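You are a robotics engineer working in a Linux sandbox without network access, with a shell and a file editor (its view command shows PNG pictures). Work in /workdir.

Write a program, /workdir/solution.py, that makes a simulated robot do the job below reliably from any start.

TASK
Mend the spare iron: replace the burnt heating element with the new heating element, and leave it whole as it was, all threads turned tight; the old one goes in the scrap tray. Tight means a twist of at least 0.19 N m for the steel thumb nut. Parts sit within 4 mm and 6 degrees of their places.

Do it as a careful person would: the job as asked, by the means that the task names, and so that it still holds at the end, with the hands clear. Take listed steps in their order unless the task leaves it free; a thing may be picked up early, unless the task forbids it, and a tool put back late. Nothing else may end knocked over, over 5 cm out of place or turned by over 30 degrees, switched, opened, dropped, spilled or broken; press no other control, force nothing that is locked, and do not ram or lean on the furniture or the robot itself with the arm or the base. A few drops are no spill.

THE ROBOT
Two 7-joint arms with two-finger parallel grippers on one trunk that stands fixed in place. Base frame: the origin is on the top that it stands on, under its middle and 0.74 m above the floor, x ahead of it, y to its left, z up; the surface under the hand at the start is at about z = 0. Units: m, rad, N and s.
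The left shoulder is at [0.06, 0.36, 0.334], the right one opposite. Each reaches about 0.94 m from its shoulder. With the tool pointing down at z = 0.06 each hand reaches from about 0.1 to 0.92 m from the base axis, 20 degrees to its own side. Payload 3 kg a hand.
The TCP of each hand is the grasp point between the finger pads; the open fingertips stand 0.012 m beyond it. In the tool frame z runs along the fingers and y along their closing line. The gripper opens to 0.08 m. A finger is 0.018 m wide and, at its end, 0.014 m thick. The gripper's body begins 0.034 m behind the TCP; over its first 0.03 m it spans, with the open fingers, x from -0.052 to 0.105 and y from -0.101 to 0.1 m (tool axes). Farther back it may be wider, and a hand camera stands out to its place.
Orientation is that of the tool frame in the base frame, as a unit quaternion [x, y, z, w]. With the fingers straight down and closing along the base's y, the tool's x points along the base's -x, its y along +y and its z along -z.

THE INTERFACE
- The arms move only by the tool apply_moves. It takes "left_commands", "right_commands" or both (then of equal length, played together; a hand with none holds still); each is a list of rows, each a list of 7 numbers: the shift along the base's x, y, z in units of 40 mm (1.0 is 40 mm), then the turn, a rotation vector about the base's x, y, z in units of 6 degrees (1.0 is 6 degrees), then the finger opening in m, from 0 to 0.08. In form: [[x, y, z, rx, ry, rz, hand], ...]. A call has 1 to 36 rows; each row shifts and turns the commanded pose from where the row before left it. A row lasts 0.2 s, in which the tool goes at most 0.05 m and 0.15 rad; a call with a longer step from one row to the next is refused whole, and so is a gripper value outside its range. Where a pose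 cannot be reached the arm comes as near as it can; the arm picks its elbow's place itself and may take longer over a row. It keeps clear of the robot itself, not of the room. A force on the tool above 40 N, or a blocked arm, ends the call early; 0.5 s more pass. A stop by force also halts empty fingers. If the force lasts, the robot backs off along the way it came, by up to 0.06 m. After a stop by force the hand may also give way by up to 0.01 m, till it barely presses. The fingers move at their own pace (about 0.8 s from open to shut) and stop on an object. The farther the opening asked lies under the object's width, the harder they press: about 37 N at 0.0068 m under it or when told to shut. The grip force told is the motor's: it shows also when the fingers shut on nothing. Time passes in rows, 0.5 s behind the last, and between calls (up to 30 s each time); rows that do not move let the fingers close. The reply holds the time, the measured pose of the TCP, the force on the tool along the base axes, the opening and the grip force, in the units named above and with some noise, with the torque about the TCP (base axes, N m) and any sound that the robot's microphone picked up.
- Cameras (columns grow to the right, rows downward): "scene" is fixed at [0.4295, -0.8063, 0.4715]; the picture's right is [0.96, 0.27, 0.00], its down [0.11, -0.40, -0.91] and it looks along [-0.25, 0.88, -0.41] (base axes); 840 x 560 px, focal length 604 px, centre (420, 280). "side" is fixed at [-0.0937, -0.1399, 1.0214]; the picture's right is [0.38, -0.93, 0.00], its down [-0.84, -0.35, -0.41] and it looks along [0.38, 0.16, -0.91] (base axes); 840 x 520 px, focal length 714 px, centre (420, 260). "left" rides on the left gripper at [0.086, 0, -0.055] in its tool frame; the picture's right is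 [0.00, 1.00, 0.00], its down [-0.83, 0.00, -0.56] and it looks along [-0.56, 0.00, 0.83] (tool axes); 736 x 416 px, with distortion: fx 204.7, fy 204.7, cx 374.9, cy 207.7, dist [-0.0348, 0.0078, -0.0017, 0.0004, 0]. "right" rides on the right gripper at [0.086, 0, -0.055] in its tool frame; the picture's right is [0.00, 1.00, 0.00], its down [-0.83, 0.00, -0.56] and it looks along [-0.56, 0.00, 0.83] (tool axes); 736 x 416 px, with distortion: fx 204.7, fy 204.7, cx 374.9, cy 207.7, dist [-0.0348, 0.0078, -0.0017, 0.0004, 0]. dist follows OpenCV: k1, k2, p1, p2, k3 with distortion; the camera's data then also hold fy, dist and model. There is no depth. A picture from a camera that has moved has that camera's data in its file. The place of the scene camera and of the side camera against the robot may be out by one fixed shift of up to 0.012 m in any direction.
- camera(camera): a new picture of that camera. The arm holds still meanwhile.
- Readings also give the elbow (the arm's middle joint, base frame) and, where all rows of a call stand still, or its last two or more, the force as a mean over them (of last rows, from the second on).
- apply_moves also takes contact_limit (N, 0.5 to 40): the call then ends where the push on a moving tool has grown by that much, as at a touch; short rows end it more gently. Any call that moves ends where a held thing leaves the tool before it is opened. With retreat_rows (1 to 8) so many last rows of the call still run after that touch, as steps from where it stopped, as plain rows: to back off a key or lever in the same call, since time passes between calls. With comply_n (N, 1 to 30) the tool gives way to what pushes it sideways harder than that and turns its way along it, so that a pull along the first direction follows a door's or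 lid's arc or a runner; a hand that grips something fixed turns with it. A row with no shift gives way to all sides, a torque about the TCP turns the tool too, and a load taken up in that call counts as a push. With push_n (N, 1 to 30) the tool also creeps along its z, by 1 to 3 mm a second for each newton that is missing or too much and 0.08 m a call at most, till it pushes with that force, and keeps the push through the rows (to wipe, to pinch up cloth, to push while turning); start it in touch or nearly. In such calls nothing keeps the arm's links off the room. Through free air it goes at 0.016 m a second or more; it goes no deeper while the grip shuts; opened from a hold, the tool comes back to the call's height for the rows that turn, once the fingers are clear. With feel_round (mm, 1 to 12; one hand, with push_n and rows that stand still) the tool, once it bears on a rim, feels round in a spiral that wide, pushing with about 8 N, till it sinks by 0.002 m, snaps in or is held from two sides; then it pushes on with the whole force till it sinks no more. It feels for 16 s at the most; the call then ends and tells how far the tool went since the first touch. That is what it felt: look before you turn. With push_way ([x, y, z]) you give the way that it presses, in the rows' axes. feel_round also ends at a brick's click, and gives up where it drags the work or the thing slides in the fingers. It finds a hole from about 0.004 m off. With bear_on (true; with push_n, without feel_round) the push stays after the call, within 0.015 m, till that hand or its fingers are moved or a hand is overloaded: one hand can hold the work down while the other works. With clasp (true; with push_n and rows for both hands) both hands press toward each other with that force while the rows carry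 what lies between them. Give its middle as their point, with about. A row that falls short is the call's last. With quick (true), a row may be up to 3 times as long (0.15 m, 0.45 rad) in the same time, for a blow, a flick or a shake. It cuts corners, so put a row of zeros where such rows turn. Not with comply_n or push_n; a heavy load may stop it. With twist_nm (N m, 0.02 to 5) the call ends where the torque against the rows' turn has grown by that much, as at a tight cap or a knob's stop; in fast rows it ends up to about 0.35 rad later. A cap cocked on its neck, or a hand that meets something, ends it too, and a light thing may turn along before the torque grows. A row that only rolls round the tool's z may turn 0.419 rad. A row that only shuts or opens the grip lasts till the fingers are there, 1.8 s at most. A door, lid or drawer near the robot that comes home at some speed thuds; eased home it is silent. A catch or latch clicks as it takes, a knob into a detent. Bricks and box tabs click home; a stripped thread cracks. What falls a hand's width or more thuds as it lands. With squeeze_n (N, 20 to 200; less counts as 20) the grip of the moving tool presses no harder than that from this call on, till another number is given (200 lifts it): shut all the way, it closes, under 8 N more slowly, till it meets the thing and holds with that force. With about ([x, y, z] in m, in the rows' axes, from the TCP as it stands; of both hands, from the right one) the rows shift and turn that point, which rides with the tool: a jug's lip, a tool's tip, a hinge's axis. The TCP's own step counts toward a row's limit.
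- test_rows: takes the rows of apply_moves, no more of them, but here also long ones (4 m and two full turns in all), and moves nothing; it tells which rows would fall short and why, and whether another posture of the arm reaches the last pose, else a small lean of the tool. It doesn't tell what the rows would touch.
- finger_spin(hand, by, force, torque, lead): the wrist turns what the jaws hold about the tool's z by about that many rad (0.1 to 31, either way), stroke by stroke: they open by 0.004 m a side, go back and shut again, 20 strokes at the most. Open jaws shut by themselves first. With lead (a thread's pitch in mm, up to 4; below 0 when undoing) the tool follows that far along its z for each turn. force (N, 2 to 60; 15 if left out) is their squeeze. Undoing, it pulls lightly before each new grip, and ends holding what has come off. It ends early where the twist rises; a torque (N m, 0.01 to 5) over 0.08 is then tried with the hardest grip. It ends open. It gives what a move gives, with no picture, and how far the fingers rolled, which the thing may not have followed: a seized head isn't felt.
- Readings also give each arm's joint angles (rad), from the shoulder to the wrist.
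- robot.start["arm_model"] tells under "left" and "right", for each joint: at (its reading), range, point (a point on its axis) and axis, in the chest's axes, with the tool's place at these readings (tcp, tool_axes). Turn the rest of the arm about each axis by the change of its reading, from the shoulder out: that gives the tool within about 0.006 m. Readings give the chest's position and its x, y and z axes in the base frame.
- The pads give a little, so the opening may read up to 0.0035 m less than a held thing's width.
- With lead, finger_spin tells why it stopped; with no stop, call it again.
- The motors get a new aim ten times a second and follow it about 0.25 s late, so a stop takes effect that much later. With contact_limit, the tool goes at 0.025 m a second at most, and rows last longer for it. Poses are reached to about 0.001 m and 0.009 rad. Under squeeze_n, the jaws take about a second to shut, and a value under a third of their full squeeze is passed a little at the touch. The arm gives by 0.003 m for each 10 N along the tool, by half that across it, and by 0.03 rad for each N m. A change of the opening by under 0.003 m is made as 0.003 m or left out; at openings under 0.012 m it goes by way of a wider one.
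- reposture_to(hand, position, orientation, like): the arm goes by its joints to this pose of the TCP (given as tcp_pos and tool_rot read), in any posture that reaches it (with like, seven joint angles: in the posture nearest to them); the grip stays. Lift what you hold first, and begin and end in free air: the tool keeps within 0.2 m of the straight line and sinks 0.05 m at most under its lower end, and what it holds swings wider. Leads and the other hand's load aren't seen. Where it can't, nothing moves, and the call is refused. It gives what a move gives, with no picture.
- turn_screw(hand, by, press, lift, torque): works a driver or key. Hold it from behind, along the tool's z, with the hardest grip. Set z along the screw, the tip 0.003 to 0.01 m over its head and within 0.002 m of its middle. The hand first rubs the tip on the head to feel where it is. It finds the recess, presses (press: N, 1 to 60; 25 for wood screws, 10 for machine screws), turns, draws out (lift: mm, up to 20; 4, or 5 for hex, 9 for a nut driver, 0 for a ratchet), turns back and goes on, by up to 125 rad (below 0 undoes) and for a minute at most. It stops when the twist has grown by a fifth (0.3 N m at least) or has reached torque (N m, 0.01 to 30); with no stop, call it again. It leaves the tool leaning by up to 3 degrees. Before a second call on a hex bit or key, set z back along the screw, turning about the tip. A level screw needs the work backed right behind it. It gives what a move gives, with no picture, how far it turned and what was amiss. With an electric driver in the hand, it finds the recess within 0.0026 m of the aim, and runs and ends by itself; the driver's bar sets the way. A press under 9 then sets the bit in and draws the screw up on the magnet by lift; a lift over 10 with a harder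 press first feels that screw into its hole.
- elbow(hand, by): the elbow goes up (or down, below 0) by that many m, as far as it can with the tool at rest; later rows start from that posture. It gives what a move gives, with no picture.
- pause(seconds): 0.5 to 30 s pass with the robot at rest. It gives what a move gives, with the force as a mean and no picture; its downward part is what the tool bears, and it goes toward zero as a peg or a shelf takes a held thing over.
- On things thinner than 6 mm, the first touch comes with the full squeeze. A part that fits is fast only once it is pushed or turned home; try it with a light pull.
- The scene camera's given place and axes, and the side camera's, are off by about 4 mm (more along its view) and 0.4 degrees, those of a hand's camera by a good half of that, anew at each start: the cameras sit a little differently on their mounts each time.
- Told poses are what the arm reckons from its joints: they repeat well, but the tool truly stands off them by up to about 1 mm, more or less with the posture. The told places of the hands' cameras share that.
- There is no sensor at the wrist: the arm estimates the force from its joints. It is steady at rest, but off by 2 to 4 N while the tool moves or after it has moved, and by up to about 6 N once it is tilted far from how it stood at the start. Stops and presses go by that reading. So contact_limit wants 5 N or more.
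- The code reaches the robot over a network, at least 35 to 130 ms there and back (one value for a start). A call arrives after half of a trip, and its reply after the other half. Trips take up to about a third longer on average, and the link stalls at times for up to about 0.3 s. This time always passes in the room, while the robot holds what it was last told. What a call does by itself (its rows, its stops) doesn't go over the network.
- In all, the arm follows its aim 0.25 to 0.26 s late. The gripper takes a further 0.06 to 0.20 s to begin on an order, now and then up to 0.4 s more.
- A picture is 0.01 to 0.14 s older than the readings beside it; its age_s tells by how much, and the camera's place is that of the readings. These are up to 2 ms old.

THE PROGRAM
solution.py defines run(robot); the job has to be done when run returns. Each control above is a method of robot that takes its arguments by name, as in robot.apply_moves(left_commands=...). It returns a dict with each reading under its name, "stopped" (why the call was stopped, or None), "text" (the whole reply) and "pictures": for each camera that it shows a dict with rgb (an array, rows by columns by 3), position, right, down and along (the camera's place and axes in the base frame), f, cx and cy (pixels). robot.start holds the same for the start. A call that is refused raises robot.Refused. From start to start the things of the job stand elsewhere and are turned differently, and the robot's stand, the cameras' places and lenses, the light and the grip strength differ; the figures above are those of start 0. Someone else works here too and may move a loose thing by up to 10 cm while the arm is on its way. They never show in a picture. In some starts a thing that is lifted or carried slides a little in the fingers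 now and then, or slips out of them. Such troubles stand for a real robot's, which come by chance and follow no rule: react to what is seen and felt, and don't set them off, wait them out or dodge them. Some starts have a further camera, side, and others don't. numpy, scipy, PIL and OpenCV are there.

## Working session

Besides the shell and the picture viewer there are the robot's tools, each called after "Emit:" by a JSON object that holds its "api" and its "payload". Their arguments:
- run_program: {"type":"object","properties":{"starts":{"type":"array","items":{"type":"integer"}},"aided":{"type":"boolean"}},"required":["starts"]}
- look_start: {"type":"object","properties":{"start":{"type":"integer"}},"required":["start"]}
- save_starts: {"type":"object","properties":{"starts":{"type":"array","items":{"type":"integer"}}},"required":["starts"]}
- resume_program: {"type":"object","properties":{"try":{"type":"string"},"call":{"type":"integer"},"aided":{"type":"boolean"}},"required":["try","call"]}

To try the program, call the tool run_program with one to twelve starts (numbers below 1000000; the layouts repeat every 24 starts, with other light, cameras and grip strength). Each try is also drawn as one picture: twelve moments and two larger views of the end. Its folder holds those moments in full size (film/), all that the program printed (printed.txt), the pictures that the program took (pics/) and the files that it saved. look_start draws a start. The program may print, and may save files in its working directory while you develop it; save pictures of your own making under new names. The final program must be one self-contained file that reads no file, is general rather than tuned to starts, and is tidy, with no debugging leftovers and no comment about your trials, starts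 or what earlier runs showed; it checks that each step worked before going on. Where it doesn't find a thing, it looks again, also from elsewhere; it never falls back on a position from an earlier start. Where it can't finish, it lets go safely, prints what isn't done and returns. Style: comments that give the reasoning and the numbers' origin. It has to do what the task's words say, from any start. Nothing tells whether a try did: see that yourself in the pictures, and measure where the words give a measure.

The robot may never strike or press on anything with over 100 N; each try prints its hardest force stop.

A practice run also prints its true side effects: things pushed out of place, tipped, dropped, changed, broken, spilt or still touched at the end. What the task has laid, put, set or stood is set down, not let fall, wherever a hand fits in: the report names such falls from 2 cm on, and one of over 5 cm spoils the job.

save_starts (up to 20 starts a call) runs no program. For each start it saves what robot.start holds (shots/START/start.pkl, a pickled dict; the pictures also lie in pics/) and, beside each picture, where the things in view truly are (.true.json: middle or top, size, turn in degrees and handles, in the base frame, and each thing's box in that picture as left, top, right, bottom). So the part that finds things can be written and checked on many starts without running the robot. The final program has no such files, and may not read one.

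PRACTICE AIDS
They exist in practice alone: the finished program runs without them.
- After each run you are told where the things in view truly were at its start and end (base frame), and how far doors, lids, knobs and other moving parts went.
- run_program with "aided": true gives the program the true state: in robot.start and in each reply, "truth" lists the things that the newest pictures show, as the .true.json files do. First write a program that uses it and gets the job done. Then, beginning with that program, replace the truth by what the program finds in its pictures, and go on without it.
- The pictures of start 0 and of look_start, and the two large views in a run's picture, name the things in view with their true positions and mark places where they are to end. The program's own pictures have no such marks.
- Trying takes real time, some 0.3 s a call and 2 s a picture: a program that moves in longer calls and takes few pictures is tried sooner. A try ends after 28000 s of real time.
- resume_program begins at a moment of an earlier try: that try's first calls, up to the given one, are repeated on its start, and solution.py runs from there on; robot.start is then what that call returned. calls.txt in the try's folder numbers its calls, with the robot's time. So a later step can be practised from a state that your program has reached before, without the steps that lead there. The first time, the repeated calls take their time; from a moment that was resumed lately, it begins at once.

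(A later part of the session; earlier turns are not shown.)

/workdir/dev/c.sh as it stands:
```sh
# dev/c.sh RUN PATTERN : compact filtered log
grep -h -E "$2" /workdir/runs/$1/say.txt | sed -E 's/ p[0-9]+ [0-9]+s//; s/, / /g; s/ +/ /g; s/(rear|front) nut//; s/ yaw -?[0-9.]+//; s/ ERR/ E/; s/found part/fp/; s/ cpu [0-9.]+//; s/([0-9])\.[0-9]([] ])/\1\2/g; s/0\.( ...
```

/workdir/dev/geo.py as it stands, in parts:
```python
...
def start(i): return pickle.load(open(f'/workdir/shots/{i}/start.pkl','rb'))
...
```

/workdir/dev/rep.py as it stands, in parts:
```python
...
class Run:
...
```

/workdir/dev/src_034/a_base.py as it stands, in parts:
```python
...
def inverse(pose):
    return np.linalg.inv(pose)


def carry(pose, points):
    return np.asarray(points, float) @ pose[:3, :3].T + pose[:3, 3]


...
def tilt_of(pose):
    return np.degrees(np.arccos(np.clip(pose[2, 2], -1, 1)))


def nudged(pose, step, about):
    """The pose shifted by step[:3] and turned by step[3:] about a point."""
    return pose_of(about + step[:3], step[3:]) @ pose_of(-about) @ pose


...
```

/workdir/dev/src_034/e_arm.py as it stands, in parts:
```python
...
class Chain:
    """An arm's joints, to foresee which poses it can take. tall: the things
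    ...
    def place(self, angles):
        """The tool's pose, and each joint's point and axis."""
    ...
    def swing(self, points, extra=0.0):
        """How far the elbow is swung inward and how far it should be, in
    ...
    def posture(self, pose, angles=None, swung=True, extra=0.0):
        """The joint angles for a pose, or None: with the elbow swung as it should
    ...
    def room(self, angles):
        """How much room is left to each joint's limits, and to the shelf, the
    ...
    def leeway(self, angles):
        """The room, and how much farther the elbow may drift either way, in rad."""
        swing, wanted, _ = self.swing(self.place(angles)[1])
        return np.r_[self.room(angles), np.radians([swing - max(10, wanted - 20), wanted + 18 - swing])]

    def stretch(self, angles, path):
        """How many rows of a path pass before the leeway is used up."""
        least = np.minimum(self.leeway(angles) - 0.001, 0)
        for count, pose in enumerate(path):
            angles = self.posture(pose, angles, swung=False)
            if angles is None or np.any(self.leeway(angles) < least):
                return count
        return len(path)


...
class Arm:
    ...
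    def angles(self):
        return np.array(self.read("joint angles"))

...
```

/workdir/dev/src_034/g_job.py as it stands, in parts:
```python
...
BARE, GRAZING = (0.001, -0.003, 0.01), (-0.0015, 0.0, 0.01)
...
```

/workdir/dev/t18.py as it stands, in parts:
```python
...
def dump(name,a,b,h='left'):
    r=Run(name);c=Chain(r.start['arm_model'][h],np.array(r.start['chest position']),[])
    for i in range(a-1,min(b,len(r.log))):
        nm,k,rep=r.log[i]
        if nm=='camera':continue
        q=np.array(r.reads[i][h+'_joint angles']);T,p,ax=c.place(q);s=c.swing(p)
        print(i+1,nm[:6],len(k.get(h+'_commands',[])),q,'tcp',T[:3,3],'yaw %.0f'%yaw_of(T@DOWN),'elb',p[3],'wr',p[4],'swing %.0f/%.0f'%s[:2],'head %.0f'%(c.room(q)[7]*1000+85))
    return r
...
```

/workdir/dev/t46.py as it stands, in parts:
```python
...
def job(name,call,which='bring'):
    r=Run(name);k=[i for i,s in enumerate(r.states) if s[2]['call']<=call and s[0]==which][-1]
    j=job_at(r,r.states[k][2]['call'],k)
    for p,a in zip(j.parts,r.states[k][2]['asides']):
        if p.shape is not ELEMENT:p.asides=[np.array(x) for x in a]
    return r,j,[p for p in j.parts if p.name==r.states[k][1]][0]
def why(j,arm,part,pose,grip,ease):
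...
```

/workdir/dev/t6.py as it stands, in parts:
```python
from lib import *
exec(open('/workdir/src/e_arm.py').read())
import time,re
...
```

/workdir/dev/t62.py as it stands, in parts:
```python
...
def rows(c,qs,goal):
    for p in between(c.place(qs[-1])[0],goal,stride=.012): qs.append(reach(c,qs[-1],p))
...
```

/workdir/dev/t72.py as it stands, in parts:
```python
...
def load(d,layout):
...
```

```bash
cd /workdir/dev; cat > t75.py <<'E'
from rep import *
import os
out=[]
for d in sorted(glob.glob('/workdir/runs/0[23]*/log.pkl'))[::-1][int(sys.argv[1])::2]:
    name=d.split('/')[3]
    if name[:3] not in('029','030','034'):continue
    r=Run(name);ch={h:Chain(r.start['arm_model'][h],np.array(r.start['chest position']),[]) for h in('left','right')}
    for n,(nm,k,rp) in enumerate(r.log):
        if nm!='apply_moves' or n<6 or (rp['stopped'] and 'blocked' not in rp['stopped']):continue
        h='left' if 'left_commands' in k else 'right';c=ch[h];rows=np.array(k[h+'_commands'])
        if np.abs(rows[:,:3]).sum()*.04+np.abs(rows[:,3:6]).sum()*.01<.08:continue
        q=np.array(r.reads[n-1][h+'_joint angles']);P=c.place(q)[0];qs=[q]
        for row in rows:
            P=nudged(P,np.r_[row[:3]*.04,np.radians(row[3:6]*6)],P[:3,3]);q=c.posture(P,q,swung=False)
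            if q is None:break
            qs.append(q)
        if q is None:continue
        qa=np.array(r.reads[n][h+'_joint angles']);sw=lambda q:c.swing(c.place(q)[1])[0]
        out.append((name,n+1,h,len(rows),np.array([sw(q) for q in qs]),sw(qa),np.array(qs),qa,c.room(qa)[7:],c.room(q)[7:]))
pickle.dump(out,open(f'/tmp/sw{sys.argv[1]}.pkl','wb'))
E
export OMP_NUM_THREADS=1; python3 t75.py 0 & python3 t75.py 1; wait; cat > t76.py <<'E'
import pickle,numpy as np
np.set_printoptions(precision=1,suppress=True,linewidth=200)
o=pickle.load(open('/tmp/sw0.pkl','rb'))+pickle.load(open('/tmp/sw1.pkl','rb'));print(len(o))
err=np.array([x[5]-x[4][-1] for x in o]);drop=np.array([x[4][0]-x[4].min() for x in o]);rise=np.array([x[4].max()-x[4][0] for x in o]);act=np.array([x[5] for x in o])
print('err pct',np.percentile(err,[0,.1,1,10,50,90,99,99.9,100]))
for a,b in ((0,3),(3,6),(6,9),(9,12),(12,16),(16,22),(22,99)):
    m=(drop>=a)&(drop<b);m2=(rise>=a)&(rise<b);print('drop',a,b,m.sum(),np.percentile(err[m],[0,5,50,95,100]),' rise',m2.sum(),m2.any() and np.percentile(err[m2],[0,5,50,95,100]))
for key in (-np.abs(err),act):
  for i in np.argsort(key)[:9]:
    x=o[i];print(x[:4],'pred',x[4][[0,-1]],'min %.0f act %.0f q2 pred max %.2f act %.2f'%(x[4].min(),x[5],x[6][:,1].max(),x[7][1]),'room',(x[8][:3]*1000).round(),(x[9][:3]*1000).round())
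  print()
print('shelf room pct',np.percentile([x[8][0]*1000 for x in o],[0,.1,1,5]),'mast',np.percentile([x[8][1]*1000 for x in o],[0,.1,1,5]))
E
python3 t76.py
```

```text
6286
err pct [-29.5  -1.8  -1.1  -0.5   0.1   1.1   3.2   7.6  11.7]
drop 0 3 3042 [-1.9 -0.8  0.   1.3  9.5]  rise 3603 [-29.5  -0.6   0.1   1.6  11.7]
drop 3 6 437 [-1.8 -0.6  0.3  2.4  7.7]  rise 283 [-1.5 -0.8  0.1  1.7  8.3]
drop 6 9 341 [-2.4 -0.6  0.3  2.3 11.7]  rise 324 [-1.4 -0.7  0.1  1.6  6.6]
drop 9 12 456 [-2.6 -0.7  0.1  1.8  7.4]  rise 369 [-1.3 -0.8  0.   1.8  4. ]
drop 12 16 654 [-1.3 -0.6 -0.1  2.1  5.9]  rise 576 [-1.9 -0.8 -0.   1.8  9.5]
drop 16 22 1184 [-2.4 -0.5  0.1  1.   6.3]  rise 899 [-1.6 -0.8  0.   1.   6.7]
drop 22 99 172 [-29.5  -0.7  -0.2   0.9   5.3]  rise 232 [-1.4 -0.8 -0.1  1.1  4.2]
('034_start131', 35, 'left', 12) pred [42.1 17. ] min 11 act -13 q2 pred max -0.19 act 0.23 room [-21. 202. 161.] [ 86. 133. 145.]
('034_start133', 926, 'left', 10) pred [26.5 18.3] min 18 act 30 q2 pred max -0.33 act -0.53 room [138.  93. 203.] [ 88. 137. 219.]
('034_start127', 659, 'left', 14) pred [17.1 18.5] min 15 act 28 q2 pred max -0.25 act -0.49 room [142.  55.  91.] [ 94.  97. 106.]
('034_start134', 29, 'left', 12) pred [27.4 25. ] min 25 act 34 q2 pred max -0.70 act -1.07 room [145.  77.  65.] [129.  88.  70.]
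('034_start127', 33, 'left', 10) pred [30.9 23.7] min 24 act 33 q2 pred max -0.85 act -1.00 room [135.  53.  19.] [117.  65.  27.]
('034_start128', 146, 'left', 11) pred [20.9 21.9] min 21 act 30 q2 pred max -0.53 act -0.93 room [119.  47.  19.] [102.  61.  25.]
('034_start128', 169, 'left', 13) pred [32.6 25.2] min 25 act 33 q2 pred max -1.01 act -1.05 room [127.  91.  75.] [114.  97.  81.]
('034_start133', 670, 'left', 7) pred [21.  17.7] min 18 act 25 q2 pred max -0.60 act -0.73 room [92. 47. 47.] [74. 73. 50.]
('034_start134', 537, 'left', 12) pred [31.6 23. ] min 20 act 30 q2 pred max -0.36 act -0.53 room [151.  66. 159.] [113. 102. 169.]

('029_start28', 308, 'right', 11) pred [-39.9 -28.9] min -40 act -29 q2 pred max -0.65 act -0.65 room [  6. 329. 394.] [  6. 329. 393.]
('029_start28', 293, 'right', 17) pred [-45.3 -26.5] min -45 act -27 q2 pred max -0.45 act -0.46 room [ 19. 387. 499.] [ 19. 385. 498.]
('034_start131', 35, 'left', 12) pred [42.1 17. ] min 11 act -13 q2 pred max -0.19 act 0.23 room [-21. 202. 161.] [ 86. 133. 145.]
('029_start4', 10, 'left', 13) pred [24.4 10.1] min 10 act 10 q2 pred max -0.18 act -0.17 room [ 58. 143. 155.] [ 61. 141. 154.]
('034_start129', 607, 'left', 9) pred [23.9 10.7] min 11 act 10 q2 pred max -0.20 act -0.18 room [ 15. 180. 268.] [ 20. 175. 267.]
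('034_start128', 222, 'left', 12) pred [30.6 10.1] min 10 act 10 q2 pred max -0.21 act -0.21 room [ 69. 117. 187.] [ 71. 117. 186.]
('030_start109', 10, 'left', 12) pred [25.4 10.1] min 10 act 10 q2 pred max -0.19 act -0.18 room [ 60. 140. 156.] [ 62. 139. 155.]
('029_start24', 14, 'left', 9) pred [22.  10.5] min 10 act 10 q2 pred max -0.19 act -0.18 room [ 60. 138. 153.] [ 64. 136. 153.]
('030_start100', 34, 'left', 9) pred [36.9 10.7] min 11 act 10 q2 pred max -0.19 act -0.17 room [ 29. 158. 151.] [ 31. 153. 150.]

shelf room pct [-21.3   0.7   6.1  22.7] mast [-4.5 -2.9  1.5  8.6]
```

```bash
cd /workdir/dev; cat > t77.py <<'E'
from rep import *
np.set_printoptions(precision=2,suppress=True,linewidth=200)
r=Run('034_start131');c=Chain(r.start['arm_model']['left'],np.array(r.start['chest position']),[])
rows=np.array(r.log[34][1]['left_commands']);q0=np.array(r.reads[33]['left_joint angles']);P0=c.place(q0)[0]
sw=lambda q:c.swing(c.place(q)[1])[0]
for sub in (1,2,8):
  for e in (11,13,15,16,17,18,19,21,23,26):
    q=c.posture(P0,q0,extra=e);P=P0;qs=[q]
    for row in rows:
        for _ in range(sub):
            P=nudged(P,np.r_[row[:3]*.04,np.radians(row[3:6]*6)]/sub,P[:3,3]);q=c.posture(P,q,swung=False)
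        qs.append(q)
    qs=np.array(qs);print(f"{sw(qs[0]):.0f}:{qs[:,1].max():.2f}/{np.abs(np.diff(qs[:,0])).max():.2f}",end=' ')
  print()
o=pickle.load(open('/tmp/sw0.pkl','rb'))+pickle.load(open('/tmp/sw1.pkl','rb'))
mx=np.array([x[6][:,1].max() for x in o]);inner=np.array([x[6][:,1].max()-max(x[6][-1,1],x[6][0,1]) for x in o]);err=np.array([x[5]-x[4][-1] for x in o]);rate=np.array([np.abs(np.diff(x[6][:,0])).max() for x in o])
for a,b in ((-.22,0),(-.25,-.22),(-.28,-.25),(-.31,-.28),(-.35,-.31),(-.4,-.35)):
    m=(mx>a)&(mx<=b);k=m&(inner>.02);print(a,m.sum(),'passing',k.sum(),k.any() and np.percentile(err[k],[0,50,100]),k.any() and np.percentile(rate[k],[50,100]))
E
python3 t77.py
```

```text
36:0.27/0.10 38:0.31/0.12 40:0.32/0.18 41:-0.16/0.32 42:-0.19/0.34 43:-0.23/0.29 44:-0.27/0.24 46:-0.36/0.18 48:-0.44/0.15 51:-0.54/0.12 
36:0.25/0.10 38:0.29/0.11 40:0.35/0.18 41:-0.15/0.36 42:-0.21/0.30 43:-0.25/0.26 44:-0.29/0.22 46:-0.38/0.17 48:-0.45/0.14 51:-0.55/0.12 
36:0.24/0.10 38:0.27/0.10 40:0.32/0.17 41:-0.16/0.35 42:-0.22/0.27 43:-0.26/0.24 44:-0.31/0.21 46:-0.40/0.16 48:-0.47/0.14 51:-0.56/0.12 
-0.22 774 passing 42 [-29.49   1.39   6.69] [0.25 0.51]
-0.25 388 passing 34 [-0.99  1.72  6.28] [0.2  0.42]
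-0.28 242 passing 35 [-0.89  1.63  9.47] [0.21 0.41]
-0.31 500 passing 31 [-0.29  0.64  4.11] [0.12 0.37]
-0.35 330 passing 43 [-0.39  1.32  3.57] [0.16 0.32]
-0.4 816 passing 77 [-2.59  0.84  7.43] [0.13 0.27]
```

```bash
cd /workdir/dev; cat > /tmp/e.py <<'E'
from ed import *
sub('e_arm.py','''            angles = self.posture(pose, angles, swung=False)
            if angles is None or np.any(self.leeway(angles) < least):
                return count
''','''            before, angles = angles, self.posture(pose, angles, swung=False)
            if angles is None or np.any(self.leeway(angles) < least):
                return count
            # Where the shoulder spins under a nearly upright upper arm, a degree decides which way the elbow goes.
            if angles[1] > -0.3 and abs(angles[0] - before[0]) > 0.15:
                return count
''')
E
PYTHONPATH=. python3 /tmp/e.py; for s in 128 129 130 132 133 134 135 139; do echo "== $s"; W=110 sh c.sh 034_start$s 'DROPPED|RECOVERED|LOST|LEAN|!!|STOP=.*(blocked|force on|overl)' | sed 's/Astray the //; s/ is / /' | awk '{k=$0; sub(/^\[[0-9]+\]/,"",k); if(k==p){n++}else{if(n)printf "(x%d)",n+1; printf " %s",$0;n=0};p=k} END{if(n)printf "(x%d)",n+1;print ""}'; done
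```

```text
== 128
 [125] DROPPED  from [.281 .042 .17 ] [134] !! plan:  can be taken by neither hand as it seems to lie(x4) [254] apply_moves {'contact_limit': 6} p=[.5035 .4386 .016] F=[-1 -0 1] w=.0253 STOP=stopped in row 14 (left h [257] RECOVERED  patience 4 [276] DROPPED  from [.328 .125 .167] [308] apply_moves {} p=[.4413 .3572 .0645] F=[-5 -0 -3] w=.029 STOP=stopped in row 8 (left hand): the force on [308] !! put: Trouble the left hand did not get to [.502 .44 .07 ] stopped in row 8 (left hand): the force on  [308] LOST : the left hand did not get to [.502 .44 .07 ] stopped in row 8 (left hand): the force on the tool  [309] !! put:  not in the fingers [394] DROPPED  from [ .292 -.031 .17 ] [423] apply_moves {'contact_limit': 6} p=[.5025 .3644 .0226] F=[0 -0 -0] w=.0242 STOP=stopped in row 12 (left  [430] RECOVERED  patience 8 [448] DROPPED  from [.491 .341 .168] [458] !! plan:  can be taken by neither hand as it seems to lie [482] apply_moves {'contact_limit': 6} p=[.4633 .2519 .02] F=[0 -1 3] w=.0361 STOP=stopped in row 7 (left hand [496] apply_moves {'contact_limit': 6} p=[.4784 .2655 .0224] F=[-0 0 0] w=.0248 STOP=stopped in row 13 (left h [523] apply_moves {'contact_limit': 6} p=[.473 .2566 .0207] F=[-0 -1 -0] w=.0251 STOP=stopped in row 13 (left  [539] apply_moves {'contact_limit': 6} p=[.4729 .2671 .0213] F=[-0 -0 2] w=.0361 STOP=stopped in row 8 (left h [539] !! bring:  in the fingers' way [567] apply_moves {'contact_limit': 6} p=[.4744 .261 .0183] F=[-0 0 0] w=.0251 STOP=stopped in row 15 (left ha [594] apply_moves {'contact_limit': 6} p=[.5026 .3645 .0224] F=[0 -1 0] w=.0251 STOP=stopped in row 11 (left h [601] RECOVERED  patience 6 [616] DROPPED  from [.386 .146 .167] [652] apply_moves {'contact_limit': 6} p=[.5023 .3641 .0205] F=[-1 -0 -0] w=.0253 STOP=stopped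 in row 8 (left  [655] RECOVERED  patience 8 [676] apply_moves {'contact_limit': 6} p=[.3983 .3938 .0925] F=[-0 0 -2] w=.0299 STOP=stopped in row 6 (left h [683] apply_moves {'contact_limit': 6} p=[.3985 .3933 .0662] F=[0 0 -2] w=.0299 STOP=stopped in row 11 (left h [686] LEAN 42 [702] apply_moves {'contact_limit': 6} p=[.3998 .3914 .0868] F=[0 0 -1] w=.0386 STOP=stopped in row 6 (left ha [708] apply_moves {'contact_limit': 6} p=[0 .3911 .0863] F=[0 0 -3] w=.0386 STOP=stopped in row 6 (left hand): [715] apply_moves {'contact_limit': 6} p=[.4001 .3917 .0607] F=[-0 0 0] w=.0386 STOP=stopped in row 10 (left h [725] LEANED 42 [745] apply_moves {'contact_limit': 6} p=[.4302 .2335 .0673] F=[0 -0 -0] w=.0311 STOP=stopped in row 9 (left h [752] apply_moves {'contact_limit': 6} p=[.4293 .2342 .0724] F=[-0 -0 -2] w=.0311 STOP=stopped in row 7 (left  [758] apply_moves {'contact_limit': 6} p=[.4289 .2348 .078] F=[-0 -0 -4] w=.0311 STOP=stopped in row 7 (left h [764] apply_moves {'contact_limit': 6} p=[.4302 .2344 .0782] F=[0 -1 -3] w=.0311 STOP=stopped in row 6 (left h [771] apply_moves {'contact_limit': 6} p=[.4294 .2347 .0777] F=[-0 -0 -2] w=.0311 STOP=stopped in row 7 (left  [777] apply_moves {'contact_limit': 6} p=[.4287 .2344 .078] F=[-0 -1 -3] w=.0311 STOP=stopped in row 7 (left h [783] apply_moves {'contact_limit': 6} p=[.4273 .2371 .0775] F=[-0 -1 -4] w=.0308 STOP=stopped in row 6 (left  [789] apply_moves {'contact_limit': 6} p=[.4273 .238 .079] F=[-0 -0 -2] w=.0308 STOP=stopped in row 6 (left ha [795] apply_moves {'contact_limit': 6} p=[.4266 .2383 .0786] F=[0 -0 -3] w=.0308 STOP=stopped in row 6 (left h [801] apply_moves {'contact_limit': 6} p=[.4274 .2389 .0786] F=[-0 -1 -2] w=.0308 STOP=stopped in row 6 (left  [807] apply_moves {'contact_limit': 6} p=[.4265 .2398 .0782]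 F=[1 -1 -3] w=.0308 STOP=stopped in row 6 (left h [813] apply_moves {'contact_limit': 6} p=[.4268 .2403 .0795] F=[-0 -1 -2] w=.0308 STOP=stopped in row 6 (left  [819] apply_moves {'contact_limit': 6} p=[.4265 .2399 .0794] F=[-0 -0 -3] w=.0308 STOP=stopped in row 6 (left  [825] apply_moves {'contact_limit': 6} p=[.4265 .2397 .076] F=[-0 -0 -2] w=.0308 STOP=stopped in row 7 (left h [832] apply_moves {'contact_limit': 6} p=[.4257 .2403 .0779] F=[1 -1 -2] w=.0308 STOP=stopped in row 6 (left h [834] !! bring: Trouble the cover does not go where it belongs [838] apply_moves {'contact_limit': 6} p=[.4252 .2396 .0802] F=[0 -2 -3] w=.0308 STOP=stopped in row 6 (left h [841] apply_moves {'contact_limit': 6} p=[.4256 .24 .0797] F=[-0 -0 -3] w=.0308 STOP=stopped in row 6 (left ha
== 129
 [121] DROPPED  from [.281 .091 .17 ] [153] apply_moves {'contact_limit': 6} p=[.3868 .3778 .0173] F=[-1 1 1] w=.0244 STOP=stopped in row 17 (left h [156] RECOVERED  patience 8 [177] DROPPED  from [.328 .215 .167] [209] apply_moves {'contact_limit': 6} p=[.385 .3786 .0161] F=[-0 1 1] w=.0252 STOP=stopped in row 13 (left ha [212] RECOVERED  patience 8 [230] DROPPED  from [.352 .285 .168] [265] apply_moves {'contact_limit': 6} p=[.3847 .378 .0161] F=[-0 3 4] w=.0251 STOP=stopped in row 14 (left ha [268] RECOVERED  patience 8 [337] DROPPED  from [ .302 -.039 .175] [366] apply_moves {'contact_limit': 6} p=[.489 .26 .0216] F=[-1 3 3] w=.0248 STOP=stopped in row 13 (left hand [391] apply_moves {'contact_limit': 6} p=[.4911 .2638 .0225] F=[-2 2 5] w=.0248 STOP=stopped in row 11 (left h [415] apply_moves {'contact_limit': 6} p=[.4905 .2429 .0163] F=[-1 1 3] w=.0252 STOP=stopped in row 14 (left h [418] RECOVERED  patience 8 [432] DROPPED  from [.491 .243 .168] [449] RECOVERED  patience 8 [465] DROPPED  from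 [ .301 -.038 .167] [500] apply_moves {'contact_limit': 6} p=[.3982 .0131 .0455] F=[3 0 0] w=.0361 STOP=stopped in row 2 (right ha [500] !! bring:  in the fingers' way [521] apply_moves {'contact_limit': 6} p=[.4029 .0101 .0229] F=[0 2 3] w=.0357 STOP=stopped in row 8 (left han [525] apply_moves {} p=[.4033 .0104 .0249] F=[-0 3 6] w=.0164 STOP=stopped in row 2 (left hand): the force on  [525] !! bring: Trouble the left hand did not get to [.403 .011 .073] stopped in row 2 (left hand): the force  [525] LOST : the left hand did not get to [.403 .011 .073] stopped in row 2 (left hand): the force on the tool [532] apply_moves {'contact_limit': 6} p=[.4904 .2594 .025] F=[-1 1 3] w=.0164 STOP=stopped in row 10 (left ha [566] apply_moves {'contact_limit': 6} p=[.4309 .2733 .063] F=[-1 0 3] w=.03 STOP=stopped in row 14 (left hand [569] LEAN 30 [584] apply_moves {'contact_limit': 6} p=[.4312 .2731 .0596] F=[-2 3 4] w=.0379 STOP=stopped in row 16 (left h [592] LEANED 30 [613] apply_moves {'contact_limit': 6} p=[.4803 .1249 .0504] F=[0 1 1] w=.0309 STOP=stopped in row 15 (left ha [631] DROPPED burnt element from [.255 .032 .173] [650] RECOVERED burnt element patience 8 [669] DROPPED handle from [.431 .273 .169] [684] RECOVERED handle patience 8
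== 130
 [113] DROPPED  from [ .292 -.007 .17 ] [145] apply_moves {'contact_limit': 6} p=[.3895 .0499 .0164] F=[-0 0 0] w=.0248 STOP=stopped in row 15 (left h [148] RECOVERED  patience 8 [161] DROPPED  from [.39 .05 .14] [192] apply_moves {'contact_limit': 6} p=[.3883 .0501 .0176] F=[-0 0 1] w=.0241 STOP=stopped in row 13 (left h [195] RECOVERED  patience 8 [209] DROPPED  from [.39 .05 .168] [225] RECOVERED  patience 8 [304] DROPPED  from [ .278 -.026 .17 ] [336] apply_moves {'contact_limit': 6} p=[.4204 .336 .0185] F=[-0 1 1] w=.0248 STOP=stopped in row 14 (left ha [339] RECOVERED  patience 8 [355] DROPPED  from [.419 .335 .168] [372] RECOVERED  patience 8 [388] DROPPED  from [.34 .131 .167] [423] apply_moves {'contact_limit': 6} p=[.4199 .335 .0182] F=[-0 -0 1] w=.0241 STOP=stopped in row 14 (left h [426] RECOVERED  patience 8 [448] apply_moves {'contact_limit': 6} p=[.3903 .4089 .0623] F=[-0 1 -0] w=.03 STOP=stopped in row 16 (left ha [451] LEAN 30 [467] apply_moves {'contact_limit': 6} p=[.39 .4104 .0593] F=[-1 0 1] w=.0377 STOP=stopped in row 14 (left han [477] LEANED 30 [497] apply_moves {'contact_limit': 6} p=[.4951 .2497 .0503] F=[-0 0 -0] w=.0311 STOP=stopped in row 13 (left  [516] DROPPED burnt element from [.277 .056 .17 ] [539] !! bring: burnt element not in the fingers(x9)
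== 132
 [130] DROPPED  from [.238 .012 .176] [168] apply_moves {'contact_limit': 6} p=[.5147 .2751 .0187] F=[1 -0 2] w=.0241 STOP=stopped in row 14 (left h [199] apply_moves {'contact_limit': 6} p=[.5141 .2703 .0202] F=[1 0 0] w=.025 STOP=stopped in row 12 (left han [224] apply_moves {'contact_limit': 6} p=[.3186 .1152 .0161] F=[0 0 2] w=.0252 STOP=stopped in row 14 (left ha [227] RECOVERED  patience 8 [241] DROPPED  from [.297 .089 .167] [276] apply_moves {'contact_limit': 6} p=[.5143 .2761 .0188] F=[0 -1 1] w=.0241 STOP=stopped in row 14 (left h [299] apply_moves {'contact_limit': 6} p=[.5144 .2699 .018] F=[1 -1 2] w=.0247 STOP=stopped in row 14 (left ha [322] apply_moves {'contact_limit': 6} p=[.5141 .2705 .0163] F=[0 -2 2] w=.0242 STOP=stopped in row 14 (left h [348] apply_moves {'contact_limit': 6} p=[.3184 .1156 .0165] F=[0 0 3] w=.0243 STOP=stopped in row 13 (left ha [351] RECOVERED  patience 8 [365] DROPPED  from [.291 .079 .167] [402] apply_moves {'contact_limit': 6} p=[.5139 .2654 .0196] F=[-0 0 3] w=.0248 STOP=stopped in row 13 (left h [425] apply_moves {'contact_limit': 6} p=[.3188 .1147 .0167] F=[1 -0 0] w=.0251 STOP=stopped in row 14 (left h [428] RECOVERED  patience 8 [498] DROPPED  from [.354 .353 .176] [514] !! track:  not where it was [533] !! plan:  can be taken by neither hand as it seems to lie [548] apply_moves {'contact_limit': 6} p=[.3473 .1728 .0449] F=[1 0 2] w=.0363 STOP=stopped in row 3 (left han [548] !! bring:  in the fingers' way [557] !! plan:  can be taken by neither hand as it seems to lie [573] apply_moves {'contact_limit': 6} p=[.3526 .1722 .0446] F=[2 0 2] w=.0363 STOP=stopped in row 3 (left han [573] !! bring:  in the fingers' way [589] apply_moves {'contact_limit': 6} p=[.3554 .1827 .0449] F=[0 1 3] w=.0363 STOP=stopped in row 4 (left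 han [589] !! bring:  in the fingers' way [604] apply_moves {'contact_limit': 6} p=[.3624 .1839 .0451] F=[2 -0 1] w=.0363 STOP=stopped in row 3 (left ha [604] !! bring:  in the fingers' way [621] apply_moves {'contact_limit': 6} p=[.3617 .1777 .0451] F=[2 1 3] w=.0364 STOP=stopped in row 4 (left han [621] !! bring:  in the fingers' way [637] apply_moves {'contact_limit': 6} p=[.3606 .1759 .0451] F=[0 1 3] w=.0364 STOP=stopped in row 4 (left han [637] !! bring:  in the fingers' way [637] LOST : the front nut in the fingers' way after too many mishaps [660] apply_moves {'contact_limit': 6} p=[.4844 .3857 .0618] F=[0 -0 2] w=.03 STOP=stopped in row 16 (left han [663] LEAN 30 [678] apply_moves {'contact_limit': 6} p=[.4839 .3842 .0599] F=[1 1 0] w=.0381 STOP=stopped in row 13 (left ha [687] LEANED 30 [700] !! bring: cover not in the fingers [725] apply_moves {'contact_limit': 6} p=[.4723 .1777 .0507] F=[1 1 0] w=.0309 STOP=stopped in row 12 (left ha [745] DROPPED burnt element from [.301 .189 .173] [761] apply_moves {'contact_limit': 6} p=[.3362 .263 .0447] F=[2 1 1] w=.0326 STOP=stopped in row 7 (left hand [761] !! bring: burnt element in the fingers' way [784] !! track: scrap tray not where it was [791] apply_moves {'contact_limit': 6} p=[.3716 .317 .0325] F=[1 0 1] w=.0146 STOP=stopped in row 7 (left hand [794] RECOVERED burnt element patience 6 [812] DROPPED cover from [.36 .072 .185] [861] apply_moves {'contact_limit': 6} p=[.4715 .1787 .0495] F=[2 1 -1] w=.0311 STOP=stopped in row 14 (left h [871] RECOVERED cover patience 8
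== 133
 [142] DROPPED  from [.233 .008 .171] [332] !! track:  not where it was [340] !! plan:  can be taken by neither hand as it seems to lie(x4) [674] apply_moves {'contact_limit': 6} p=[.2474 -.1532 .0418] F=[0 -2 -0] w=.036 STOP=stopped in row 8 (left h [677] !! bring:  not in the fingers [728] !! plan:  can be taken by neither hand as it seems to lie(x3) [1024] LOST : the rear nut can be taken by neither hand as it seems to lie after too many mishaps [1029] !! track:  not where it was [1131] apply_moves {'contact_limit': 6} p=[.5065 .3542 .0173] F=[-0 -1 -1] w=.0252 STOP=stopped in row 15 (lef [1154] apply_moves {'contact_limit': 6} p=[.3713 .0991 .0156] F=[-0 -0 0] w=.0246 STOP=stopped in row 14 (left [1177] apply_moves {'contact_limit': 6} p=[.4159 .4138 .0621] F=[0 0 -0] w=.0299 STOP=stopped in row 16 (left 
== 134
 [106] DROPPED  from [.364 .018 .175] [140] apply_moves {'contact_limit': 6} p=[.5379 .3292 .0177] F=[1 -0 2] w=.0248 STOP=stopped in row 15 (left h [249] apply_moves {'contact_limit': 6} p=[.54 .3201 .021] F=[1 0 2] w=.0252 STOP=stopped in row 12 (left hand) [274] apply_moves {'contact_limit': 6} p=[.4026 .0486 .0173] F=[0 -0 -0] w=.0252 STOP=stopped in row 15 (left  [277] RECOVERED  patience 8 [289] DROPPED  from [.343 .003 .169] [320] apply_moves {'contact_limit': 6} p=[.5378 .3198 .0207] F=[-0 -0 1] w=.0241 STOP=stopped in row 14 (left  [352] apply_moves {'contact_limit': 6} p=[.5432 .3244 .0211] F=[1 0 2] w=.0248 STOP=stopped in row 14 (left ha [378] apply_moves {'contact_limit': 6} p=[.5375 .3168 .0192] F=[-1 -2 0] w=.0252 STOP=stopped in row 15 (left  [407] apply_moves {'contact_limit': 6} p=[.5379 .3182 .017] F=[-0 0 0] w=.0252 STOP=stopped in row 14 (left ha [432] apply_moves {'contact_limit': 6} p=[.4034 .0491 .0166] F=[-0 -0 1] w=.0252 STOP=stopped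 in row 13 (left  [435] RECOVERED  patience 8 [448] DROPPED  from [.402 .049 .168] [521] !! plan:  can be taken by neither hand as it seems to lie(x2) [549] RECOVERED  patience 6 [613] DROPPED  from [ .307 -.097 .176] [635] apply_moves {'contact_limit': 6} p=[.446 .0631 .0215] F=[-1 -0 0] w=.0364 STOP=stopped in row 9 (left ha [645] apply_moves {'contact_limit': 6} p=[.538 .318 .0215] F=[-0 -0 0] w=.0272 STOP=stopped in row 14 (left ha [677] apply_moves {'contact_limit': 6} p=[.5398 .3201 .0198] F=[0 0 1] w=.0252 STOP=stopped in row 14 (left ha [684] RECOVERED  patience 8 [700] DROPPED  from [.377 .027 .167] [733] !! plan:  can be taken by neither hand as it seems to lie [764] apply_moves {'contact_limit': 6} p=[.4522 .0022 .0269] F=[-1 -1 -0] w=.0357 STOP=stopped in row 7 (left  [764] !! bring:  in the fingers' way [783] apply_moves {'contact_limit': 6} p=[.4524 .0006 .0238] F=[-0 -0 0] w=.0357 STOP=stopped in row 8 (left h [783] !! bring:  in the fingers' way [867] apply_moves {'contact_limit': 6} p=[.5427 .3239 .0225] F=[-0 -1 2] w=.0241 STOP=stopped in row 12 (left  [892] apply_moves {'contact_limit': 6} p=[.5373 .3168 .0197] F=[-3 -0 1] w=.0252 STOP=stopped in row 16 (left  [924] RECOVERED  patience 5 [944] apply_moves {'contact_limit': 6} p=[.4478 .3489 .0626] F=[-2 -0 3] w=.0299 STOP=stopped in row 15 (left  [947] LEAN 15 [963] apply_moves {'contact_limit': 6} p=[.4481 .3473 .0563] F=[-0 -0 2] w=.0299 STOP=stopped in row 13 (left  [971] LEANED 15 [983] !! bring: cover not in the fingers [1008] apply_moves {'contact_limit': 6} p=[.5258 .2009 .0506] F=[0 0 -1] w=.0309 STOP=stopped in row 17 (left  [1025] DROPPED burnt element from [ .284 -.086 .172] [1053] apply_moves {'contact_limit': 6} p=[.3416 .2737 .0316] F=[0 -0 1] w=.0146 STOP=stopped in row 5 (left h [1056]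 RECOVERED burnt element patience 8
== 135
 [147] DROPPED  from [.335 .068 .17 ] [181] apply_moves {'contact_limit': 6} p=[.375 .1147 .0181] F=[-0 -1 1] w=.0245 STOP=stopped in row 14 (left h [184] RECOVERED  patience 8 [196] LOST : the rear nut not in the fingers [265] DROPPED  from [.442 .309 .176] [273] !! plan:  can be taken by neither hand as it seems to lie [301] !! bring:  not in the fingers [327] apply_moves {'contact_limit': 6} p=[.541 .2659 .0192] F=[-1 1 3] w=.025 STOP=stopped in row 15 (left han [352] apply_moves {'contact_limit': 6} p=[.3891 .4429 .0165] F=[0 -2 1] w=.0252 STOP=stopped in row 13 (left h [355] RECOVERED  patience 6 [371] DROPPED  from [.458 .179 .168] [386] !! plan:  can be taken by neither hand as it seems to lie(x9) [454] LOST : the front nut can be taken by neither hand as it seems to lie after too many mishaps [477] apply_moves {'contact_limit': 6} p=[.5094 .414 .0626] F=[-0 -2 0] w=.0301 STOP=stopped in row 15 (left h [480] LEAN 30 [495] apply_moves {'contact_limit': 6} p=[.5086 .4153 .0602] F=[-2 1 2] w=.0382 STOP=stopped in row 15 (left h [504] LEANED 30 [525] apply_moves {'contact_limit': 6} p=[.4798 .2544 .0603] F=[0 -1 -1] w=.031 STOP=stopped in row 5 (left ha [528] !! plan: burnt element can be taken by neither hand as it seems to lie(x9)
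== 139
 [114] DROPPED  from [.371 .223 .176] [147] apply_moves {'contact_limit': 6} p=[.486 .4038 .0165] F=[2 2 0] w=.0254 STOP=stopped in row 14 (left han [150] RECOVERED  patience 8 [166] DROPPED  from [.42 .299 .168] [199] apply_moves {'contact_limit': 6} p=[.4879 .4031 .0174] F=[2 1 1] w=.0246 STOP=stopped in row 16 (left ha [202] RECOVERED  patience 8 [221] DROPPED  from [.341 .174 .167] [280] !! plan:  can be taken by neither hand as it seems to lie [297] apply_moves {'contact_limit': 6} p=[.2931 .3499 .0262] F=[3 5 5] w=.0362 STOP=stopped in row 7 (left han [297] !! bring:  in the fingers' way [309] !! plan:  can be taken by neither hand as it seems to lie(x6) [369] apply_moves {'contact_limit': 6} p=[.3024 .3634 .0499] F=[2 0 3] w=.0356 STOP=stopped in row 3 (left han [369] !! bring:  in the fingers' way [369] LOST : the rear nut in the fingers' way after too many mishaps [442] DROPPED  from [.279 .023 .175] [460] !! track:  not where it was [499] apply_moves {'contact_limit': 6} p=[.385 -.155 .0308] F=[2 2 1] w=.0365 STOP=stopped in row 6 (left hand [499] !! bring:  in the fingers' way [535] apply_moves {'contact_limit': 6} p=[.4865 .3784 .0184] F=[4 1 -0] w=.0251 STOP=stopped in row 15 (left h [555] !! put:  not in the fingers [578] apply_moves {'contact_limit': 6} p=[.3965 .313 .0165] F=[2 3 3] w=.0251 STOP=stopped in row 16 (left han [581] RECOVERED  patience 5 [596] DROPPED  from [.388 .291 .167] [629] apply_moves {'contact_limit': 6} p=[.3973 .3124 .0166] F=[3 3 4] w=.0251 STOP=stopped in row 15 (left ha [632] RECOVERED  patience 8 [646] DROPPED  from [.279 .022 .168] [665] !! plan:  can be taken by neither hand as it seems to lie [726] apply_moves {'contact_limit': 6} p=[.4896 .3736 .0198] F=[1 3 0] w=.0243 STOP=stopped in row 12 (left ha [749] apply_moves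 {'contact_limit': 6} p=[.395 .3129 .0172] F=[3 3 1] w=.0243 STOP=stopped in row 14 (left han [752] RECOVERED  patience 7 [772] apply_moves {'contact_limit': 6} p=[.412 .4023 .0622] F=[2 1 0] w=.03 STOP=stopped in row 15 (left hand) [775] LEAN 15 [789] apply_moves {'contact_limit': 6} p=[.4125 .4029 .0581] F=[0 3 0] w=.0316 STOP=stopped in row 15 (left ha [798] LEANED 15 [818] apply_moves {'contact_limit': 6} p=[.4758 .2557 .0493] F=[1 3 0] w=.0311 STOP=stopped in row 16 (left ha [837] DROPPED burnt element from [.248 .103 .172] [865] apply_moves {'contact_limit': 6} p=[.2835 .318 .0318] F=[2 2 0] w=.0146 STOP=stopped in row 7 (left hand [868] RECOVERED burnt element patience 8 [884] DROPPED handle from [.385 .337 .196] [914] apply_moves {'contact_limit': 6} p=[.4901 .4334 .0295] F=[0 2 1] w=.0359 STOP=stopped in row 13 (left ha [937] apply_moves {'contact_limit': 6} p=[.4906 .4334 .0305] F=[2 2 4] w=.0362 STOP=stopped in row 14 (left ha [961] apply_moves {'contact_limit': 6} p=[.4912 .4324 .0297] F=[1 1 2] w=.0356 STOP=stopped in row 13 (left ha [984] apply_moves {'contact_limit': 6} p=[.4916 .4329 .0291] F=[3 2 0] w=.0359 STOP=stopped in row 13 (left ha [1006] apply_moves {'contact_limit': 6} p=[.4906 .4319 .0294] F=[2 2 1] w=.0302 STOP=stopped in row 14 (left h [1029] apply_moves {'contact_limit': 6} p=[.491 .4327 .0295] F=[1 2 4] w=.0354 STOP=stopped in row 12 (left ha [1052] apply_moves {'contact_limit': 6} p=[.4911 .4329 .0297] F=[4 2 1] w=.0354 STOP=stopped in row 12 (left h [1075] apply_moves {'contact_limit': 6} p=[.4912 .432 .0329] F=[2 3 0] w=.0302 STOP=stopped in row 10 (left ha [1083] !! bring: Trouble the handle does not go where it belongs
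```

```bash
cd /workdir/dev
W=100 sh c.sh 034_start133 'speck|rejected|found part' | head -24; echo; W=130 sh c.sh 034_start135 'found part front' | sed -n '1,3p;7,9p'; cat > t78.py <<'E'
from t46 import *
import collections
for name,call in (('034_start135',386),('034_start128',134),('034_start139',309),('034_start132',533),('034_start134',733)):
    r,j,part=job(name,call);gs=part.grips+part.makeshifts
    print(name,part.middle,'tilt %.0f'%tilt_of(part.pose),'in tray',carry(inverse(j.tray.pose),part.middle),'leaf',carry(inverse(j.leaflet.pose),part.middle))
    for arm in (j.left,):
        w=[why(j,arm,part,part.pose,g,GRAZING) for g in gs]
        print('  ',arm.side,dict(collections.Counter(w)))
E
python3 t78.py
```

```text
[31] fp new element 0:.65 52:.00 90:.00 180:.00 at [241 -294 16] tilt 8 E [-4 1 -2] -0.2
[145] speck at [233 7 170] tilt 0 E [-2 97 36]
[150] rejected 0:.35 52:.45 90:.50 180:.30
[153] speck at [229 44 60] tilt 0 E [-34 -73 51] Ttilt 180
[159] rejected 0:.37 52:.44 90:.50 180:.36
[161] speck at [162 -173 7] tilt 0 E [-72 -83 -126]
[168] rejected 0:.27 52:.30 90:.42 180:.28
[168] speck at [249 51 60] tilt 0 E [-15 -66 51] Ttilt 180
[175] rejected 0:.26 52:.38 90:.35 180:.26
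[175] speck at [195 47 60] tilt 0 E [-68 -70 51] Ttilt 180
[182] rejected 0:.33 52:.44 90:.48 180:.34
[193] speck at [163 -173 7] tilt 0 E [-71 -83 -126]
[205] rejected 0:.32 52:.41 90:.38 180:.31
[216] speck at [271 52 60] tilt 0 E [7 -65 51] Ttilt 180
[222] rejected 0:.43 52:.43 90:.42 180:.35
[222] speck at [204 41 60] tilt 0 E [-59 -76 51] Ttilt 180
[228] rejected 0:.36 52:.41 90:.51 180:.34
[237] speck at [235 -266 7] tilt 0 E [0 -176 -126]
[243] rejected 0:.38 52:.45 90:.39 180:.34
[243] speck at [226 -131 60] tilt 0 E [-8 -41 -73]
[248] rejected 0:.39 52:.46 90:.44 180:.37
[255] speck at [241 -128 60] tilt 0 E [6 -38 -73]
[264] rejected 0:.42 52:.42 90:.53 180:.36
[265] speck at [187 -128 7] tilt 0 E [-47 -38 -126]

[273] fp  0:.15 52:.57 90:.00 180:.00 at [514 31 64] tilt 52 E [140 -81 55]
[292] fp  0:.72 52:.41 90:.40 180:.48 at [438 319 9] tilt 0 E [0 0 0]
[309] fp  0:.55 52:.49 90:.63 180:.52 at [453 326 12] tilt 90 E [-0 1 0] Ttilt 90
[402] fp  0:.75 52:.53 90:.45 180:.49 at [373 113 8] tilt 0 E [-0 0 -0]
[409] fp  0:.74 52:.58 90:.57 180:.60 at [372 113 16] tilt 0 E [-2 0 7]
[418] fp  0:.79 52:.56 90:.47 180:.50 at [373 113 8] tilt 0 E [-0 0 -0]
034_start135 [0.374 0.113 0.009] tilt 0 in tray [ 0.052 -0.156  0.008] leaf [-0.193  0.205  0.008]
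   left {'rear nut': 44, 'q7': 5, 'leaflet': 3, 'q6': 8, 'floor': 231, 'room': 4, 'q5': 2, 'sole': 2, 'handle': 2, 'cover': 1}
034_start128 [ 0.193 -0.34   0.016] tilt 52 in tray [-0.177 -0.511  0.016] leaf [-0.307 -0.227  0.016]
   left {'floor': 267, 'noik': 4, 'shoulder': 28, 'q7': 2, 'q6': 1}
034_start139 [0.302 0.36  0.016] tilt 48 in tray [0.03  0.103 0.016] leaf [-0.233  0.41   0.016]
   left {'floor': 271, 'room': 7, 'q6': 4, 'q4': 18, 'q7': 2}
034_start132 [0.349 0.177 0.013] tilt 179 in tray [ 0.041 -0.086  0.013] leaf [-0.136  0.322  0.013]
   left {'floor': 238, 'q5': 7, 'room': 45, 'tall': 2, 'leaflet': 1, 'sole': 1, 'q6': 3, 'q7': 5}
034_start134 [ 0.25  -0.004  0.046] tilt 52 in tray [-0.117 -0.196  0.046] leaf [-0.311  0.117  0.046]
   left {'floor': 205, 'sole': 38, 'q7': 9, 'mat': 5, 'cover': 3, 'handle': 13, 'room': 5, 'q6': 19, 'q5': 3, 'mast': 2}
```

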